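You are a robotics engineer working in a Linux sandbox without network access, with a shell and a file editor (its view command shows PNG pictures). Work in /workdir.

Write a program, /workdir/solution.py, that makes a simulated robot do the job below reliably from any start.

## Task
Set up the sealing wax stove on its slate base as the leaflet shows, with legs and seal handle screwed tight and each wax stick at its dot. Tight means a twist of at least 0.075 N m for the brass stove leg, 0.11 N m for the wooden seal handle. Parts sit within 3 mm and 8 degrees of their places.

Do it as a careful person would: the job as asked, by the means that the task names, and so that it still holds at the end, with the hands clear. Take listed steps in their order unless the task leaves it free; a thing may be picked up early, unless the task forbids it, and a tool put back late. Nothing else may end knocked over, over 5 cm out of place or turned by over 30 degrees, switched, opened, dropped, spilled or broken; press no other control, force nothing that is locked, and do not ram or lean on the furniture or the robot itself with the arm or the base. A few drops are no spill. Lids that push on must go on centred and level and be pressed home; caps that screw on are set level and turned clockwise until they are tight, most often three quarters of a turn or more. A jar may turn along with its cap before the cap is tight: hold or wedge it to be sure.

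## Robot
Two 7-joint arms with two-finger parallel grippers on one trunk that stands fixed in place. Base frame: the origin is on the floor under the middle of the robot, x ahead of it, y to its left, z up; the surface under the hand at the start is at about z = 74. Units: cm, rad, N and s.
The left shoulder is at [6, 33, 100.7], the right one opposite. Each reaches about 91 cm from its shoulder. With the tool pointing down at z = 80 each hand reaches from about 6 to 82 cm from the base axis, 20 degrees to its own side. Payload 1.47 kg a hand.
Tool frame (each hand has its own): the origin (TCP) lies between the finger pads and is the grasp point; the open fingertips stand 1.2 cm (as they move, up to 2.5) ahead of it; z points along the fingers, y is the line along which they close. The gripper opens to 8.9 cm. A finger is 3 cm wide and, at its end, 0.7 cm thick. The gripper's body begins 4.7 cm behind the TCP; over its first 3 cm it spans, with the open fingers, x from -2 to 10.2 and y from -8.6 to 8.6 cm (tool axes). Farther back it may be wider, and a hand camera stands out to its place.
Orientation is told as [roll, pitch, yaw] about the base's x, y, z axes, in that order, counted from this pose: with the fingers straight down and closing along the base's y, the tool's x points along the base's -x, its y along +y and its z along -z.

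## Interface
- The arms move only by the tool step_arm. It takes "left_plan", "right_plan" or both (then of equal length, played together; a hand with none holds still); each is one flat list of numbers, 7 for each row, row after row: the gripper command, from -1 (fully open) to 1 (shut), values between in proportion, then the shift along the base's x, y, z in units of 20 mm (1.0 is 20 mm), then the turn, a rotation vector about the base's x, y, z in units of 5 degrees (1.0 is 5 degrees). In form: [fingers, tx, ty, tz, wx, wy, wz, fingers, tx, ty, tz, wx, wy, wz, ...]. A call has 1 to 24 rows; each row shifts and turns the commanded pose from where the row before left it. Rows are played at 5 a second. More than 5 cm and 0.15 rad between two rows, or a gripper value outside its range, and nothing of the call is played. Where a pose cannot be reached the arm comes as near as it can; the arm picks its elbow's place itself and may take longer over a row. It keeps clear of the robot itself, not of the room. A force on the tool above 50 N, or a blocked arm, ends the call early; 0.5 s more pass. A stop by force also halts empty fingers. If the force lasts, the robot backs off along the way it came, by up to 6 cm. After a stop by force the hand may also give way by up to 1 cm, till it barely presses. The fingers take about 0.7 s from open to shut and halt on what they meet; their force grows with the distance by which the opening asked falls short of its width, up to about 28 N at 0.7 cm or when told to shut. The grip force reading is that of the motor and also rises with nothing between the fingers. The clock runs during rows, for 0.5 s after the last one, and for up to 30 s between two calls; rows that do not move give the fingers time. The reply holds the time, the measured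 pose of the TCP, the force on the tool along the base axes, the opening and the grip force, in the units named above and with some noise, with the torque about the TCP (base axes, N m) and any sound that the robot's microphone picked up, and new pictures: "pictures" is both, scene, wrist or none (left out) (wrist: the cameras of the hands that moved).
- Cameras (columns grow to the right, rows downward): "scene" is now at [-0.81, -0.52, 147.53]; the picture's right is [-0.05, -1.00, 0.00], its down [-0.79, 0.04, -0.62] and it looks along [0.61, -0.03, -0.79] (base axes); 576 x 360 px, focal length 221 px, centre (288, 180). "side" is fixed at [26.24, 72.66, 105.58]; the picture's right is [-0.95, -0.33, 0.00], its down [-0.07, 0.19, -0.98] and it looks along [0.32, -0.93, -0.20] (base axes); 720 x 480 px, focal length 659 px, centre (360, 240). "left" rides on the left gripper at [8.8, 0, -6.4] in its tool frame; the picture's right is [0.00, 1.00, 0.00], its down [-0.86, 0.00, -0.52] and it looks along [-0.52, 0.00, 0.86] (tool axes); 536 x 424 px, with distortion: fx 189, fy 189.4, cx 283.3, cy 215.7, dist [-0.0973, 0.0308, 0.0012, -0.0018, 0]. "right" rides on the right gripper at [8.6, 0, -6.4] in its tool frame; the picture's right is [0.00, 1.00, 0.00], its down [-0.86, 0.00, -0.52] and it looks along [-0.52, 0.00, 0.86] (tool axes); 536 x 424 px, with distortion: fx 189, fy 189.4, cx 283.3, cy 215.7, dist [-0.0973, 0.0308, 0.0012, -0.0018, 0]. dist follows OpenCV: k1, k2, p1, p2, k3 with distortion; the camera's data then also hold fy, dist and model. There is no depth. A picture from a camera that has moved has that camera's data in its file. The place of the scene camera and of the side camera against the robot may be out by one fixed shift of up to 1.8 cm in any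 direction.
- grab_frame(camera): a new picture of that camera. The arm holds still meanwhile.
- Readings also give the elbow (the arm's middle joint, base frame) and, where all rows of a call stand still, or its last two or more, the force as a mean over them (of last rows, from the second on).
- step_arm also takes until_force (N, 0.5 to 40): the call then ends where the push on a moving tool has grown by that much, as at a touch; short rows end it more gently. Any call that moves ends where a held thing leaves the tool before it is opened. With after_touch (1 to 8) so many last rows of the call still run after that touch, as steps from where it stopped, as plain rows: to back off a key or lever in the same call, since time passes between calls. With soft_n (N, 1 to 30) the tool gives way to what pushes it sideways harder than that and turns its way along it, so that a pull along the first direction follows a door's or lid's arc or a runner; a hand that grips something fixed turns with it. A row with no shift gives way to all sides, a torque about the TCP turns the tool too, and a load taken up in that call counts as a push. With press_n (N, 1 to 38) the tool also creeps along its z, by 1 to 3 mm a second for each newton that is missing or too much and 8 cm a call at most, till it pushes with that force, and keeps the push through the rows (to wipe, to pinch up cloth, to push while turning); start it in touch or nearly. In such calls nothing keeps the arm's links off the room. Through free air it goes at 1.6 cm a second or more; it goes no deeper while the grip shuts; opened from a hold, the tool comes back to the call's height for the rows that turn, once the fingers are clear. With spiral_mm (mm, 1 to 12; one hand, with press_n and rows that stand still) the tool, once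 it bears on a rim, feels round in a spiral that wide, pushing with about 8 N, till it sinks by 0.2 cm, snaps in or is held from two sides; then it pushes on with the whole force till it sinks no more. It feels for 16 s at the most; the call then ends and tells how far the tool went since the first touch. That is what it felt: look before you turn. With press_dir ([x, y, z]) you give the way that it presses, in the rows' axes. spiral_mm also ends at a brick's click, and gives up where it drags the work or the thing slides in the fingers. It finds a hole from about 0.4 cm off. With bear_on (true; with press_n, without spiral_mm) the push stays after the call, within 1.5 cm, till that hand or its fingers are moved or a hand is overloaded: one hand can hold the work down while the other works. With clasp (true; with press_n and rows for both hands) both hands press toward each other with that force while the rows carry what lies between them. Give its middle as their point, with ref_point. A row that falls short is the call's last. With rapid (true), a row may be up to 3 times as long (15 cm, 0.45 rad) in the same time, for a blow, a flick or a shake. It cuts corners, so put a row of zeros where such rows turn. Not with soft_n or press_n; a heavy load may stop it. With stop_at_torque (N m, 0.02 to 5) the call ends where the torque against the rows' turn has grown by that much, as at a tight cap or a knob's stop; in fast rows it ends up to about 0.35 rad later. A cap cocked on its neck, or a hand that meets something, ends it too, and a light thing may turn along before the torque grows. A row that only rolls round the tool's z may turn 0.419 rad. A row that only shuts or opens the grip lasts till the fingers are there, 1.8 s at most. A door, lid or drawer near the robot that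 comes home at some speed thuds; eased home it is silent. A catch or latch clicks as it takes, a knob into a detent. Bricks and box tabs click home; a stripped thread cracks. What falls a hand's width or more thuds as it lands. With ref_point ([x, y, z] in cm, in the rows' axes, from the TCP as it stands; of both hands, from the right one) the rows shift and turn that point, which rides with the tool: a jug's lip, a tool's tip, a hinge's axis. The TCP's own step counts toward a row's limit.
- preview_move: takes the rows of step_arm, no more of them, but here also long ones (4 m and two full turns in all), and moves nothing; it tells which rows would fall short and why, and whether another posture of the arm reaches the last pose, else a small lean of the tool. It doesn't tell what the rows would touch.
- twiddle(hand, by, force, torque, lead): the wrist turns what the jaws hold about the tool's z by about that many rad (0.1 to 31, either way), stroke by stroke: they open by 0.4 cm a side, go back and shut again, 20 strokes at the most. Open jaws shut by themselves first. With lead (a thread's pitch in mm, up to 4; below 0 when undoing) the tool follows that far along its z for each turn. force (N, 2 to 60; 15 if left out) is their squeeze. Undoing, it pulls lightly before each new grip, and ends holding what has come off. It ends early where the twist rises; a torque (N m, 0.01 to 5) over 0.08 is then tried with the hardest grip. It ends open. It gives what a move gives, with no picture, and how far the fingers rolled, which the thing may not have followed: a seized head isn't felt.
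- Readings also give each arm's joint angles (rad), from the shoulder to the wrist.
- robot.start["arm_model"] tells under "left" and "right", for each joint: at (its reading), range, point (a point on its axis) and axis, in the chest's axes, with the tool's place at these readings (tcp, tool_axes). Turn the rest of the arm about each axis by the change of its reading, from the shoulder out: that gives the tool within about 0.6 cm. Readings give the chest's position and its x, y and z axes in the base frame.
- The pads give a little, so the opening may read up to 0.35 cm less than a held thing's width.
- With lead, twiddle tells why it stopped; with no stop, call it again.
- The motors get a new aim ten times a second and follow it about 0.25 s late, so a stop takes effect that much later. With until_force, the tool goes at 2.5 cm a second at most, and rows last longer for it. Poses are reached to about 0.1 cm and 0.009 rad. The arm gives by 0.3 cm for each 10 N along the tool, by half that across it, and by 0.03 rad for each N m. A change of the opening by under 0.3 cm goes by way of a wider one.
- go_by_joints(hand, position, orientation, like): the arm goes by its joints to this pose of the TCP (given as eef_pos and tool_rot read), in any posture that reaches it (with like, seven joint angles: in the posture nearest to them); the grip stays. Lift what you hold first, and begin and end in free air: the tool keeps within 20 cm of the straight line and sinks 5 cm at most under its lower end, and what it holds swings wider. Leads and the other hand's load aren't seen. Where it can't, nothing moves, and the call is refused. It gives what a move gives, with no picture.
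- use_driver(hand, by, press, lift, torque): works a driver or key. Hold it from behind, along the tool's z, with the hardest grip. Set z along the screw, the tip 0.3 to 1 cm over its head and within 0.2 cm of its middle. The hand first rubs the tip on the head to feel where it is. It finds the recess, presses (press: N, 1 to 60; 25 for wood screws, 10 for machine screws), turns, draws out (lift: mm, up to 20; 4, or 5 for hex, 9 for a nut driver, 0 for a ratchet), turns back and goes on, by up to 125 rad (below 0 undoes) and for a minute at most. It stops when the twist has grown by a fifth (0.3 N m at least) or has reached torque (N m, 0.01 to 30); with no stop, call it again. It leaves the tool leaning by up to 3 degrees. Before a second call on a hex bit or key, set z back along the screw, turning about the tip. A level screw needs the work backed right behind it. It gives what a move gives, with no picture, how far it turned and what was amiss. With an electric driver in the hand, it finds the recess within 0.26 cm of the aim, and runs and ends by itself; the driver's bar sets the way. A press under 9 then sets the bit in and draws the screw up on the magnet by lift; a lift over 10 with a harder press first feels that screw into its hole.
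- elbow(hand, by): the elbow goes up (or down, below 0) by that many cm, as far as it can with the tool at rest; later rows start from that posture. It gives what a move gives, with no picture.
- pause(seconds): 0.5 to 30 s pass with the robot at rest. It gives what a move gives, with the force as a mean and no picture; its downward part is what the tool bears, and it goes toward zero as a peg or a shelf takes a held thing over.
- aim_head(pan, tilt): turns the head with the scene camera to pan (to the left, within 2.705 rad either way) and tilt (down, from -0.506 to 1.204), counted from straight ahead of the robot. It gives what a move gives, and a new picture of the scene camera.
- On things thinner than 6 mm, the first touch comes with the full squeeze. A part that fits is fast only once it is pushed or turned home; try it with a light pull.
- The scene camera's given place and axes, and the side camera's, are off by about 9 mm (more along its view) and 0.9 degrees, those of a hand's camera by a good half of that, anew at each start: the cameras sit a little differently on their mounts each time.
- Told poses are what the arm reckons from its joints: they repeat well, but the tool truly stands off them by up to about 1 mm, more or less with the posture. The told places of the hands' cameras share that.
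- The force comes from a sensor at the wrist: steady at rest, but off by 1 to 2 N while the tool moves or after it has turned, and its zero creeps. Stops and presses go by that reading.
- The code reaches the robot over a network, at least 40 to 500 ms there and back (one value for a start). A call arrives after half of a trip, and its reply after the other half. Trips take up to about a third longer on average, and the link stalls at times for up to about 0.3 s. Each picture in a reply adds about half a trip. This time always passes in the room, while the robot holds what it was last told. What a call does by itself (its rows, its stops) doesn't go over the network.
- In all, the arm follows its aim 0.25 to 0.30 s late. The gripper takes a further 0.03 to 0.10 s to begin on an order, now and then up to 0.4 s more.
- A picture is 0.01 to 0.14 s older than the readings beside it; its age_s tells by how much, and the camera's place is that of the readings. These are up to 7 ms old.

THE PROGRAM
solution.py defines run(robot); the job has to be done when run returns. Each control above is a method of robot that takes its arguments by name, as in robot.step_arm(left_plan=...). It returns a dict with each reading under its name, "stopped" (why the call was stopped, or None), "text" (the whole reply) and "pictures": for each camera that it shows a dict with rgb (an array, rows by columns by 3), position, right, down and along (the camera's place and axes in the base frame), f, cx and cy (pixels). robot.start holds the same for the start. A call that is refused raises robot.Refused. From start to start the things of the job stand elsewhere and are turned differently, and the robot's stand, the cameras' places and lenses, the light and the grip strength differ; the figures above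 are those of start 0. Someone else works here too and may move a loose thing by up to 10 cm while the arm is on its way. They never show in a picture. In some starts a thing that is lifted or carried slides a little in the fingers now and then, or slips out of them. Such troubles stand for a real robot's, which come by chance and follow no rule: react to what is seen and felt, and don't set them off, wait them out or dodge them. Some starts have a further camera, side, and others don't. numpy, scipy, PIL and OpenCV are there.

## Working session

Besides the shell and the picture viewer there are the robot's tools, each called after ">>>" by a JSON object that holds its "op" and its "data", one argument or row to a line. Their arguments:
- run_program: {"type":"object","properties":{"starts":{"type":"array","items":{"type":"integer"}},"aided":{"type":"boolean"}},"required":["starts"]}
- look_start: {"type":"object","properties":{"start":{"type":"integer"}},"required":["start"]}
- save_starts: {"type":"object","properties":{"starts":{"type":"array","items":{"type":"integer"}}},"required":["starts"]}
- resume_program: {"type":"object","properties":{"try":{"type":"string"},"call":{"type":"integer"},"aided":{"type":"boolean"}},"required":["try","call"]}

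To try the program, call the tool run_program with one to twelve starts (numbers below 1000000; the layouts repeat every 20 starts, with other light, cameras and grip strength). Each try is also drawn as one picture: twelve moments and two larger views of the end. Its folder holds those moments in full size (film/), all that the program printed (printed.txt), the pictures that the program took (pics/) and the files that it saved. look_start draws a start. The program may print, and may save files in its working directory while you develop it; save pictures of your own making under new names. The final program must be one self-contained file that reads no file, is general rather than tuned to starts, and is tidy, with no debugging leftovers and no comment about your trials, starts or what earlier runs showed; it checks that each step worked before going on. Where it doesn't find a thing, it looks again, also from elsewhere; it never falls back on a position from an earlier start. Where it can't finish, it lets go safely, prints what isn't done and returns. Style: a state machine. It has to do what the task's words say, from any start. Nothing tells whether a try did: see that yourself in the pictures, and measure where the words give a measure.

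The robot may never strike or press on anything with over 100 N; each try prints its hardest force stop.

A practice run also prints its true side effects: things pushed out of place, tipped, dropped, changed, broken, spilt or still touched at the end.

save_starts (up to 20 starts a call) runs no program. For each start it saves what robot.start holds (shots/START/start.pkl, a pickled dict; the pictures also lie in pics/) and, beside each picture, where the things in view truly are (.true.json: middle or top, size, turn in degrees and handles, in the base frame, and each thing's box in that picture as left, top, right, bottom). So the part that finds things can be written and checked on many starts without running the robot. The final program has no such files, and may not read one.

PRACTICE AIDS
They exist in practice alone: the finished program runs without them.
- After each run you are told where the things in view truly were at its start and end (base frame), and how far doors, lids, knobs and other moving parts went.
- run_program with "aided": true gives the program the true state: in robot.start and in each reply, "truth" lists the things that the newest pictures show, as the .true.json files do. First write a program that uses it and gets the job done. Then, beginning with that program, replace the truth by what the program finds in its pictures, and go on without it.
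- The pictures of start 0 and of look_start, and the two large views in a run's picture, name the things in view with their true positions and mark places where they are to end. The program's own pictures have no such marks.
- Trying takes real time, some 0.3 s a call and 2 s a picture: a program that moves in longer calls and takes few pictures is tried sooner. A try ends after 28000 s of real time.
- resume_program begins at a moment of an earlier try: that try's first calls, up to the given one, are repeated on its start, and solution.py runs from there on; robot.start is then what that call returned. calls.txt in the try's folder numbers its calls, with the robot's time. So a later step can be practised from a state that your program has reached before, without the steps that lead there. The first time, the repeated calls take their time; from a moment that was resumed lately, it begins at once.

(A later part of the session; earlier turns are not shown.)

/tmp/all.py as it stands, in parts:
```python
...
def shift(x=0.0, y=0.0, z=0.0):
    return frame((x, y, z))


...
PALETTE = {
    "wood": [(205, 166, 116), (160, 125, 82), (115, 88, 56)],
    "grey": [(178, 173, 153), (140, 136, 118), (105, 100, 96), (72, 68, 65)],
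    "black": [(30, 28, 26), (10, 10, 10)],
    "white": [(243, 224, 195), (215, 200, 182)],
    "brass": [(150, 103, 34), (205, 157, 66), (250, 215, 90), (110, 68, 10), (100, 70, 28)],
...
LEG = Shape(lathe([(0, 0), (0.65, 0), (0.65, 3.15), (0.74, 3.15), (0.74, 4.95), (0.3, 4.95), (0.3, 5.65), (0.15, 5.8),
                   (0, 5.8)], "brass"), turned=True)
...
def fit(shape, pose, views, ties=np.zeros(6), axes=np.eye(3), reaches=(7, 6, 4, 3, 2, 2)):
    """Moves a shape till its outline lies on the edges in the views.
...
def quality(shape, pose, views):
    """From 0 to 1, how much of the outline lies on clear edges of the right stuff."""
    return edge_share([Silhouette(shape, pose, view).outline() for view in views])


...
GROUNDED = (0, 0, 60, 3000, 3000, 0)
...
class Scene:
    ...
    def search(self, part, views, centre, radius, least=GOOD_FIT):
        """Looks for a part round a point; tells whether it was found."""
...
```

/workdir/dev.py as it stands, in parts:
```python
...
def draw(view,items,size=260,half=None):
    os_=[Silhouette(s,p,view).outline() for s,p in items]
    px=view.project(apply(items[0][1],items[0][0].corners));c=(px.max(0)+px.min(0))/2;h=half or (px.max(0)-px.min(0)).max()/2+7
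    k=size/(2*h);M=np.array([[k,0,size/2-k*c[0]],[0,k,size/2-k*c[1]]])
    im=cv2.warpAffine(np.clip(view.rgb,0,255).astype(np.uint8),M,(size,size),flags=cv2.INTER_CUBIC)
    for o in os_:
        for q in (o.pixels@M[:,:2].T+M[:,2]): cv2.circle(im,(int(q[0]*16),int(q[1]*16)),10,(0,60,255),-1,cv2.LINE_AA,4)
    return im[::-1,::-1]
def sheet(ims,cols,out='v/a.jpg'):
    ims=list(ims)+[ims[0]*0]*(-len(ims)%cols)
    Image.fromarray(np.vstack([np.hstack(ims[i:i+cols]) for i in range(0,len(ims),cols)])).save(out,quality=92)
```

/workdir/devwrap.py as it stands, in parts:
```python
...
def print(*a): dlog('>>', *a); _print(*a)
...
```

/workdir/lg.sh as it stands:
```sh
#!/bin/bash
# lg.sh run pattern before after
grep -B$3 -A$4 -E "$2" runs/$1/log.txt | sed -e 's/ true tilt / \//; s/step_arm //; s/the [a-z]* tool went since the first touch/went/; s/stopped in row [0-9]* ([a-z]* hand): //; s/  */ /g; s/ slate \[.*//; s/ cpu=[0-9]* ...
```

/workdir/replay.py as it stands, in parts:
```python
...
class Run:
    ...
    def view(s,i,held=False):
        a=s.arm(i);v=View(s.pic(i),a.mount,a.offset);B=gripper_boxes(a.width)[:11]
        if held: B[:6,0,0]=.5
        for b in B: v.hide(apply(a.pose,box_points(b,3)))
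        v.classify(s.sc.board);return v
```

View /workdir/v/a.jpg

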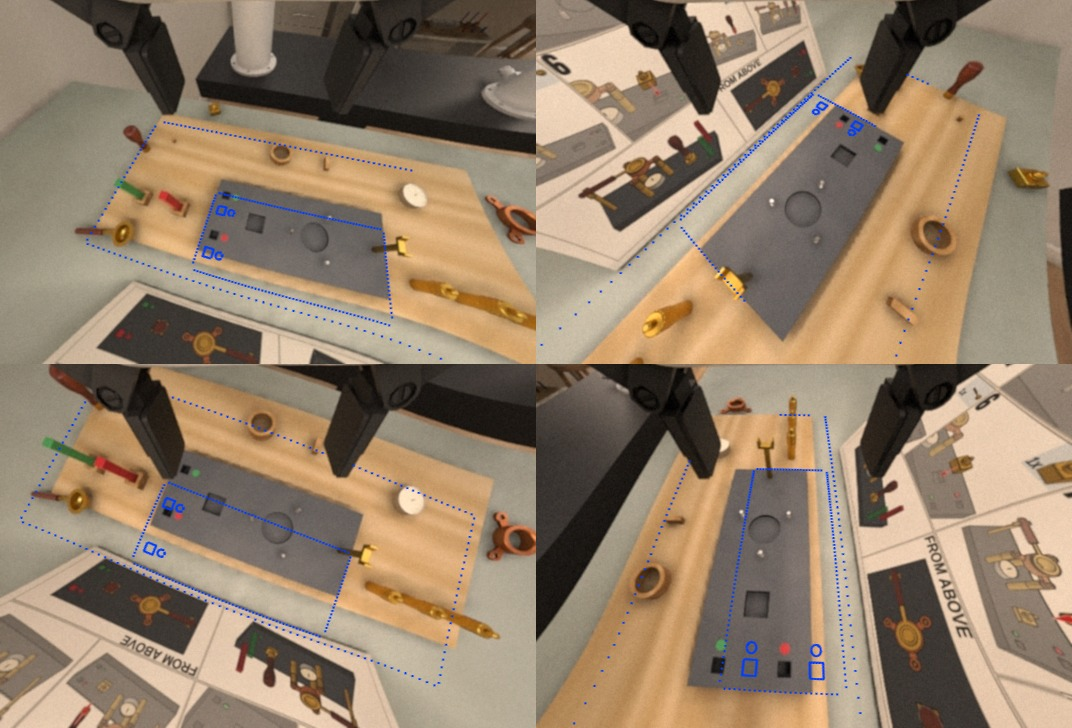

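```bash
cd /workdir && python3 rp.py 010_start4 110 113;  python3 rp.py 010_start4 149 164 | grep -v "r  "; ./lg.sh 010_start4 "^\[176\]" 0 22; echo; ./lg.sh 010_start7 "not where|Setback" 7 5
```

```text
110 step l 2r [0. 0. 0.]  t338 [55.76 25.46 80.75] [   0.1   -0.2 -105.2] F [-0.5 -0.1  0.1] w 1.45 
111 step l 5r [0. 0. 2.] {'until_force': 9} t340 [55.82 25.48 82.78] [   0.1   -0.2 -105.2] F [ 0.2  0.  -0.1] w 1.45 
112 step l 3r [0.03 0.02 8.1 ]  t341 [55.78 25.52 90.84] [   0.    -0.2 -105.2] F [ 0.2  0.1 -0.4] w 0.6 
113 step l 10r [ -5.89 -23.13  -0.  ]  t344 [50.39  4.1  90.85] [  -0.2   -0.2 -133. ] F [ 0.3 -0.4  0.1] w 0.0 STOP
149 step l 3r [ 0.   -0.   -5.77]  t420 [51.41  7.61 82.42] [  -0.1  -15.  -122.4] F [0.7 0.  0.9] w 2.88 
150 grab_frame left
151 step l 1r [ 0. -0.  0.]  t422 [51.38  7.61 82.43] [  -0.1  -15.  -122.4] F [0.3 0.2 0.6] w 2.88 
152 step l 7r [-0.31 -0.49 -2.16] {'until_force': 4} t424 [51.1   7.14 80.28] [  -0.1  -15.  -122.4] F [0.6 0.2 0.1] w 2.88 
153 step l 2r [0. 0. 0.]  t425 [51.07  7.18 80.24] [  -0.2  -15.  -122.3] F [-0.7  0.3  0.1] w 1.45 
154 step l 5r [0. 0. 2.] {'until_force': 9} t427 [51.07  7.09 82.21] [  -0.1  -15.  -122.3] F [-1.  -0.1 -1. ] w 1.45 
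155 step l 3r [-0.02 -0.04  6.08]  t428 [51.13  7.14 88.35] [  -0.1  -15.  -122.4] F [ 0.  -0.1 -0.8] w 1.4 
156 step l 12r [-13.77   3.73   0.92]  t432 [37.3  10.91 89.22] [  -0.4   75.1 -150.5] F [-3.1 -3.2 -4.7] w 1.4 
157 step l 4r [-0.    0.   -8.07]  t435 [37.33 10.85 81.2 ] [  -0.4   75.1 -150.5] F [-3.3 -3.  -4.6] w 1.4 
158 grab_frame left
160 step r 3r [ 0.  8. -3.]  t440 [39.21 -1.86 91.19] [  0.  -35.1  90.1] F [-0.7  0.   0.2] w 8.88 
161 grab_frame right
162 step r 3r [ 0. -8.  3.]  t442 [39.24 -9.92 94.17] [ -0.2 -35.2  90.1] F [-0.4  0.3  0.3] w 8.88 
164 step l 3r [-0.06  0.02 -2.7 ]  t446 [37.58 10.65 79.69] [160.9  89.3  10.9] F [-3.1 -3.6 -3.6] w 1.4 STOP
[176] t=466 pick stove leg
 plan left cost 5.09 tcp [-2.32 0. 4.52] lean 60 slant 30 open 2.8 twist -0.7>-1.4 0.2s
 plan left cost 5.13 tcp [-2.32 0. 4.52] lean 60 slant 30 open 2.8 twist -0.7>-1.8 0.2s
 track stove leg True [0.83 0.92 0.48] at [41.63 12.65 75.84] tilt 90.0 err [ 0.03 -0.05 0.04] /89
[183] t=478 set_aside stove leg
 SIDE VIEW True
 hold: vs plan [ 0.05 -0.01 0.16] [0. 1.33 0. ] at [39.32 12.06 80.54] tilt 1.3 err [ 0.02 -0.04 -0.06] /2
[196] t=501 locate stove leg
 search stove leg True [0.97 0.98] at [39.24 12.08 78. ] tilt 0.0 err [ 0.04 -0.02 -0. ] /0
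[202] t=510 pick stove leg
 plan left cost 0.01 tcp [ 0. -0. 5.5] lean 0 slant 0 open 2.8 twist -0.0>-0.1 0.2s
 track stove leg True [0.96 0.97 0.98] at [39.24 12.06 77.99] tilt 0.0 err [ 0.04 -0.04 -0.01] /0
[212] t=527 seat stove leg
 hold: vs plan [-0. 0.01 0.05] [-0. 0. -0.] at [49.75 2.55 82.51] tilt 0.2 err [-0.05 0.05 0.01] /1
 sunk True [3] [-0.04 0.03 0.31] F [0.1 0. 0.1]
[215] t=531 screw stove leg
 #216 twiddle fingers rolled: 18.309 / strokes: 8 / stopped: the twist at the wrist rose to the torque asked for
[218] t=602 locate trivet
 search trivet True [0.85 0.89] at [48.29 20.15 75.69] tilt 0.0 err [ 0.01 0.04 -0.01] /0 dyaw 0.2
[224] t=610 pick trivet
 plan left cost 0.75 tcp [-0.38 -0.65 2.84] lean 8 slant 8 open 5.6 twist 0.1>1.0 0.8s
 track trivet True [0.87 0.89 0.9 ] at [48.28 20.15 75.7 ] tilt 0.0 err [ 0. 0.04 -0. ] /0 dyaw 0.2
[234] t=626 seat trivet

[66] t=122 seat stove leg
 hold: vs plan [ 0.05 -0.01 0.05] [-0. -0. 0.] at [70.71 -2.4 82.54] tilt 0.1 err [0.01 0.1 0.04] /0
 sunk True [3, 5] [-0.02 0.13 0.33] F [ 3.1 -0.6 -5.3]
[72] t=130 locate stove leg
 seated stove leg False [0.53 0.48] off seat [-0.03 0.08 0.33] at [70.59 -2.33 80.33] tilt 0.3 err [-0.01 0.17 0.03] /0
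 search stove leg False [0.53 0.48] at [70.59 -2.33 80.33] tilt 0.3 err [-0.01 0.17 0.03] /0
 search stove leg False [0.53 0.48] at [70.59 -2.33 80.33] tilt 0.3 err [-0.01 0.17 0.03] /0
>> The stove leg is not where it was; looking over the table.
[78] t=139 survey stove leg
 stove leg at [70.71 -2.31 80. ] tilt 0.0 err [ 0.11 0.19 -0.3 ] /0
 stove leg at [70.79 20.64 78. ] tilt 0.0 err [ 0.09 0.14 -0. ] /0
 stove leg at [70.76 15.61 78. ] tilt 0.0 err [ 0.06 0.11 -0. ] /0
 trivet at [78.34 22.83 74.6 ] tilt 0.0 err [ 0.03 0.05 -0. ] /0 dyaw -0.9
--
 track trivet False [0.69 0.5 ] at [78.34 22.83 74.6 ] tilt 0.0 err [ 0.03 0.05 -0. ] /0 dyaw -0.9
 search trivet True [0.74 0.48] at [78.34 22.86 74.61] tilt 0.0 err [0.03 0.09 0.01] /0 dyaw -0.6
 search stove leg True [0.96 0.92] at [70.67 20.65 78. ] tilt 0.0 err [-0.03 0.15 -0. ] /0
[105] t=259 pick stove leg
 plan left cost 1.40 tcp [-0.32 -0.19 5.45] lean 15 slant 15 open 2.8 twist -0.8>-0.6 0.1s
 track stove leg True [0.97 0.89 0.85] at [70.69 20.65 77.99] tilt 0.0 err [-0.01 0.15 -0.01] /0
[115] t=277 seat stove leg
>> Setback: the stove leg has slipped out of the fingers.
[115] t=277 recover stove leg
[116] t=279 locate stove leg
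 seated stove leg False [0.04 0.03] off seat [ 0.16 -0.03 0.01] at [67.82 -7.54 80.01] tilt 0.5 err [-3.68 0.46 2.21] /89
 search stove leg True [0.56 0.7 ] at [71.54 -7.91 77.83] tilt 90.0 err [0.04 0.09 0.03] /89
[122] t=288 pick stove leg
--
 plan None 0.1s
 plan None 0.1s
 plan None 0.1s
 plan right cost 4.75 tcp [-2.05 0. 3.55] lean 90 slant 0 open 2.0 twist 0.2>-1.3 0.2s
 track stove leg True [0.59 0.66 0.9 ] at [71.51 -7.94 77.84] tilt 90.0 err [0.01 0.06 0.04] /89
[130] t=305 set_aside stove leg
 #132 the held thing left the tool
>> Setback: the held thing left the tool; the commanded pose is now the measured one.
[132] t=308 recover stove leg
[133] t=309 locate stove leg
 seated stove leg False [0.04 0.05] off seat [-0.24 -0.57 0.76] at [70.25 -7.27 77.84] tilt 90.3 err [-0.35 -4.77 -2.16] /0
 search stove leg True [0.52 0.76] at [77.43 -8.33 76.82] tilt 97.3 err [-0.67 0.47 1.12] /122
[138] t=315 locate stove leg
```

```bash
cd /workdir && python3 rp.py 010_start7 111 115;  python3 rp.py 010_start7 128 132; ./lg.sh 010_start7 "^\[138\]" 0 22;  python3 rp.py 010_start4 255 258; for s in 4 7 8 12 17; do echo == $s; grep -E "sunk|SIDE|twiddle|went" runs/010_start$s/log.txt | sed -e 's/.*twiddle fingers rolled/tw/; s/ \/ stopped: the twist.*/ T/; s/.*first touch: /went/; s/ \/ stopped in.*//; s/ F \[.*//; s/  */ /g; s/sunk True//; s/ \/ strokes//' | tr '\n' ';'; echo; done
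```

```text
111 step l 2r [0. 0. 0.]  t270 [70.38 20.32 80.58] [  -0.1   15.  -150. ] F [0.  0.1 0.2] w 1.43 
112 step l 5r [0. 0. 2.] {'until_force': 9} t271 [70.37 20.24 82.66] [   0.   15. -150.] F [ 0.  -0.1 -0.2] w 1.28 
113 step l 3r [-0.04 -0.09  8.1 ]  t273 [70.31 20.23 90.67] [  -0.1   15.  -150. ] F [ 0.1  0.  -0.6] w 0.59 
114 step l 12r [ -3.03 -27.9   -0.  ]  t276 [67.4  -7.59 90.67] [   0.    15.2 -179.9] F [ 0.5  0.  -0.6] w 0.59 
115 step l 3r [ 0.  -0.  -5.6]  t277 [67.44 -7.67 85.65] [   0.1   15.5 -179.9] F [-0.3  0.9  6.6] w 0.59 
128 step r 6r [ 0.    0.   -2.03] {'until_force': 4} t302 [72.14 -8.08 79.93] [  -0.1   -0.1 -169.4] F [0.2 0.6 0.5] w 2.05 
129 step r 2r [0. 0. 0.]  t304 [72.14 -8.07 79.95] [  -0.1   -0.1 -169.4] F [0.2 0.2 0.2] w 1.43 
130 step r 5r [0. 0. 2.] {'until_force': 9} t305 [72.11 -8.11 81.89] [  -0.1   -0.1 -169.4] F [-0.4  0.  -0.8] w 1.43 
131 step r 3r [-0.36 -0.16  6.11]  t306 [71.81 -8.23 88.1 ] [  -0.1    0.  -169.4] F [-0.3 -0.4 -0.5] w 1.23 
132 step r 14r [-15.9  15.6  -0. ]  t308 [70.88 -7.34 87.94] [  -0.2   -0.3 -163.2] F [ 0.2 -0.6 -0.3] w 0.0 STOP
[138] t=315 locate stove leg
 search stove leg True [0.92 0.83] at [78.19 -8.75 75.67] tilt 120.4 err [ 0.09 0.05 -0.03] /122
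[142] t=321 pick stove leg
 plan None 0.2s
 plan None 0.2s
 plan None 0.1s
 plan None 0.2s
 plan None 0.1s
 plan None 0.2s
 plan None 0.1s
 plan None 0.1s
 plan None 0.1s
 plan None 0.1s
 plan None 0.1s
 plan None 0.1s
 plan None 0.1s
 plan None 0.5s
 plan None 0.1s
 plan None 0.4s
 plan None 0.1s
 plan None 0.4s
 plan None 0.0s
 plan right cost 3.71 tcp [-2.17 0. 3.47] lean 105 slant 16 open 2.8 twist -2.7>-2.3 0.2s
255 step r 5r [-0.39 -0.05 -1.67] {'until_force': 4} t662 [ 60.83 -30.17  77.64] [ 13.1  -2.8 109. ] F [ 0.  -0.1  0.4] w 2.37 
256 step r 2r [0. 0. 0.]  t663 [ 60.81 -30.18  77.63] [ 13.1  -2.9 109. ] F [0.  0.  0.3] w 0.97 
257 step r 5r [0. 0. 2.] {'until_force': 9} t665 [ 60.85 -30.18  79.69] [ 13.   -2.8 109. ] F [-0.1  0.  -0.3] w 0.97 
258 step r 4r [0.02 0.02 9.03]  t666 [ 60.86 -30.21  86.96] [ 12.8  -2.8 109. ] F [-0.5 -0.5  2.1] w 0.0 STOP
== 4
went[-0.08, 0.03, 0.03];  [3, 5] [-0.06 0.07 0.01];  [3, 5] [-0.07 0.05 0.31];tw: 18.535: 8 T;  [3] [-0.09 0.05 0.32];tw: 18.623: 8 T; SIDE VIEW True; SIDE VIEW True;  [3] [-0.04 0.03 0.31];tw: 18.309: 8 T;  [3] [0.03 0.02 0.02];  [3] [0.01 0. 0.03];went[-0.47, -0.17, 0.0];  [3, 5] [-0.45 -0.14 0.11];  [3] [ 0.01 -0.03 0.24];tw: 18.815: 8 T;  [3] [ 0.02 -0.01 0.01];went[-0.05, -0.12, -1.35];  [3, 5] [ 0.01 -0.05 0. ];
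== 7
  [3, 5] [ 0.06 -0.05 -0.02];  [3, 5] [-0.02 0.13 0.33];tw: 18.5: 7;tw: 0.175: 2 T; SIDE VIEW True; SIDE VIEW True;  [3] [-0.06 0.02 0.32];tw: 18.675: 7;tw: 0.017: 2 T;  [3] [-0.04 0.02 0.31];tw: 18.518: 8 T;went[-0.01, -0.03, -0.07];  [3, 5] [ 0.03 -0.08 0.01];  [3] [0.03 0.01 0.12];went[-0.06, -0.03, -0.72];  [3, 5] [-0.05 -0.01 0.01];  [3] [ 0.02 -0. 0.35];tw: 17.279: 7;tw: 1.466: 3 T;  [3] [-0.01 0.02 -0.03];  [3] [-0.03 -0.01 -0.04];
== 8
 SIDE VIEW True;went[-0.09, 0.03, -0.31];  [3, 5] [0.01 0.06 0.08];  [3] [-0.02 -0. 0.35];tw: 17.453: 7;tw: 1.1: 3 T; SIDE VIEW True;went[0.01, 0.1, -0.52];  [3, 5] [0.14 0.14 0.25];tw: 18.675: 7;tw: 0.017: 2 T;  [3, 5] [-0.05 0.04 0.29];tw: 18.71: 8 T;  [3] [ 0.03 -0.02 0.03];  [3] [0.06 0.01 0.22];went[-0.08, 0.01, -0.71];  [3, 5] [-0.11 -0.02 0.02]; SIDE VIEW True;  [3] [0.04 0.01 0.41];tw: 18.919: 8 T;  [3] [-0.05 0.01 -0.01];  [3, 5] [ 0.02 0. -0. ];
== 12
  [3] [ 0.04 -0. 0.01];  [3, 5] [0.01 0.1 0.29];tw: 18.535: 8 T;went[-0.11, 0.08, -0.54];  [3, 5] [-0.05 0.06 0.29];tw: 17.959: 9 T;  [3] [-0.02 0.04 0.32];tw: 18.553: 8 T;  [3] [ 0.01 -0. 0.12]; SIDE VIEW True;  [3] [-0.01 0.03 0.09];went[-0.14, 0.02, -0.35];  [3, 5] [-0.11 0.04 0.43];  [3] [ 0.03 -0.04 0.42];tw: 17.628: 7;tw: 3.299: 4 T;  [3] [ 0.05 -0.05 -0.01];went[-0.01, 0.12, 0.0];  [3, 5] [ 0.07 0.15 -0.02];
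== 17
  [3] [0.05 0.03 0.08];  [3] [-0.04 -0.02 0.31];tw: 18.692: 8 T;  [3] [-0.06 0.04 0.31];tw: 18.919: 8 T;  [3] [-0.02 0.03 0.32];tw: 18.727: 8 T;went[-0.11, 0.05, -0.06];  [3, 5] [-0.08 0.04 -0.05];  [3, 5] [-0. -0.07 -0.11];went[-0.1, -0.05, -0.76];  [3, 5] [-0.03 -0.04 0.04];  [3, 5] [0.04 0.07 0.4 ];tw: 18.902: 8 T;  [3] [ 0.02 0. -0.01];went[-0.06, 0.01, -1.32];  [3, 5] [-0.06 0.02 -0.04];
```

```bash
cd /workdir && cat >> replay.py <<'EOF'
PAL=np.array([v[0] for v in PALETTE.values()],np.float32);PAL[4]=(255,255,0);PAL[5]=(255,128,0);PAL[6]=(128,0,128);PAL[7]=(255,0,0)
def both(v,sh,p,size=250):
    a=draw(v,[(sh,p)],size);rgb=v.rgb;v.rgb=np.einsum('kij,kc->ijc',v.stuff,PAL)/np.maximum(v.stuff.sum(0),1e-6)[...,None];b=draw(v,[(sh,p)],size);v.rgb=rgb;return [a,b]
def grabs(R,a,b): return [i for i in range(a,b+1) if R.C[i][0]=='grab_frame']
EOF
cat > d10.py <<'EOF'
from replay import *
ims=[]
R=Run('010_start7');P=shift(70.6,-2.35,77.4)+0;P[:3,3]+=R.sc.board[:3,3]-[62.2,-7,75.1]
vs=[R.view(i) for i in grabs(R,73,78)];P=fit(LEG,P,vs,GROUNDED)
for v in vs: ims+=both(v,LEG,P)
vs=[R.view(i) for i in grabs(R,117,122)];p=R.sc.parts[1];print(R.sc.search(p,vs,np.array([71.5,-8,77]),3))
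for v in vs: ims+=both(v,LEG,p.pose)
R=Run('010_start4');vs=[R.view(i) for i in grabs(R,129,133)];p=R.sc.parts[1];print(R.sc.search(p,vs,np.array([50.7,6.7,77]),3,.2),p.middle,quality(LEG,p.pose,vs))
for v in vs: ims+=both(v,LEG,p.pose)
sheet(ims,4)
EOF
python3 d10.py
```

```text
True
True [55.67  2.37 79.92] 0.7649926414075575
```

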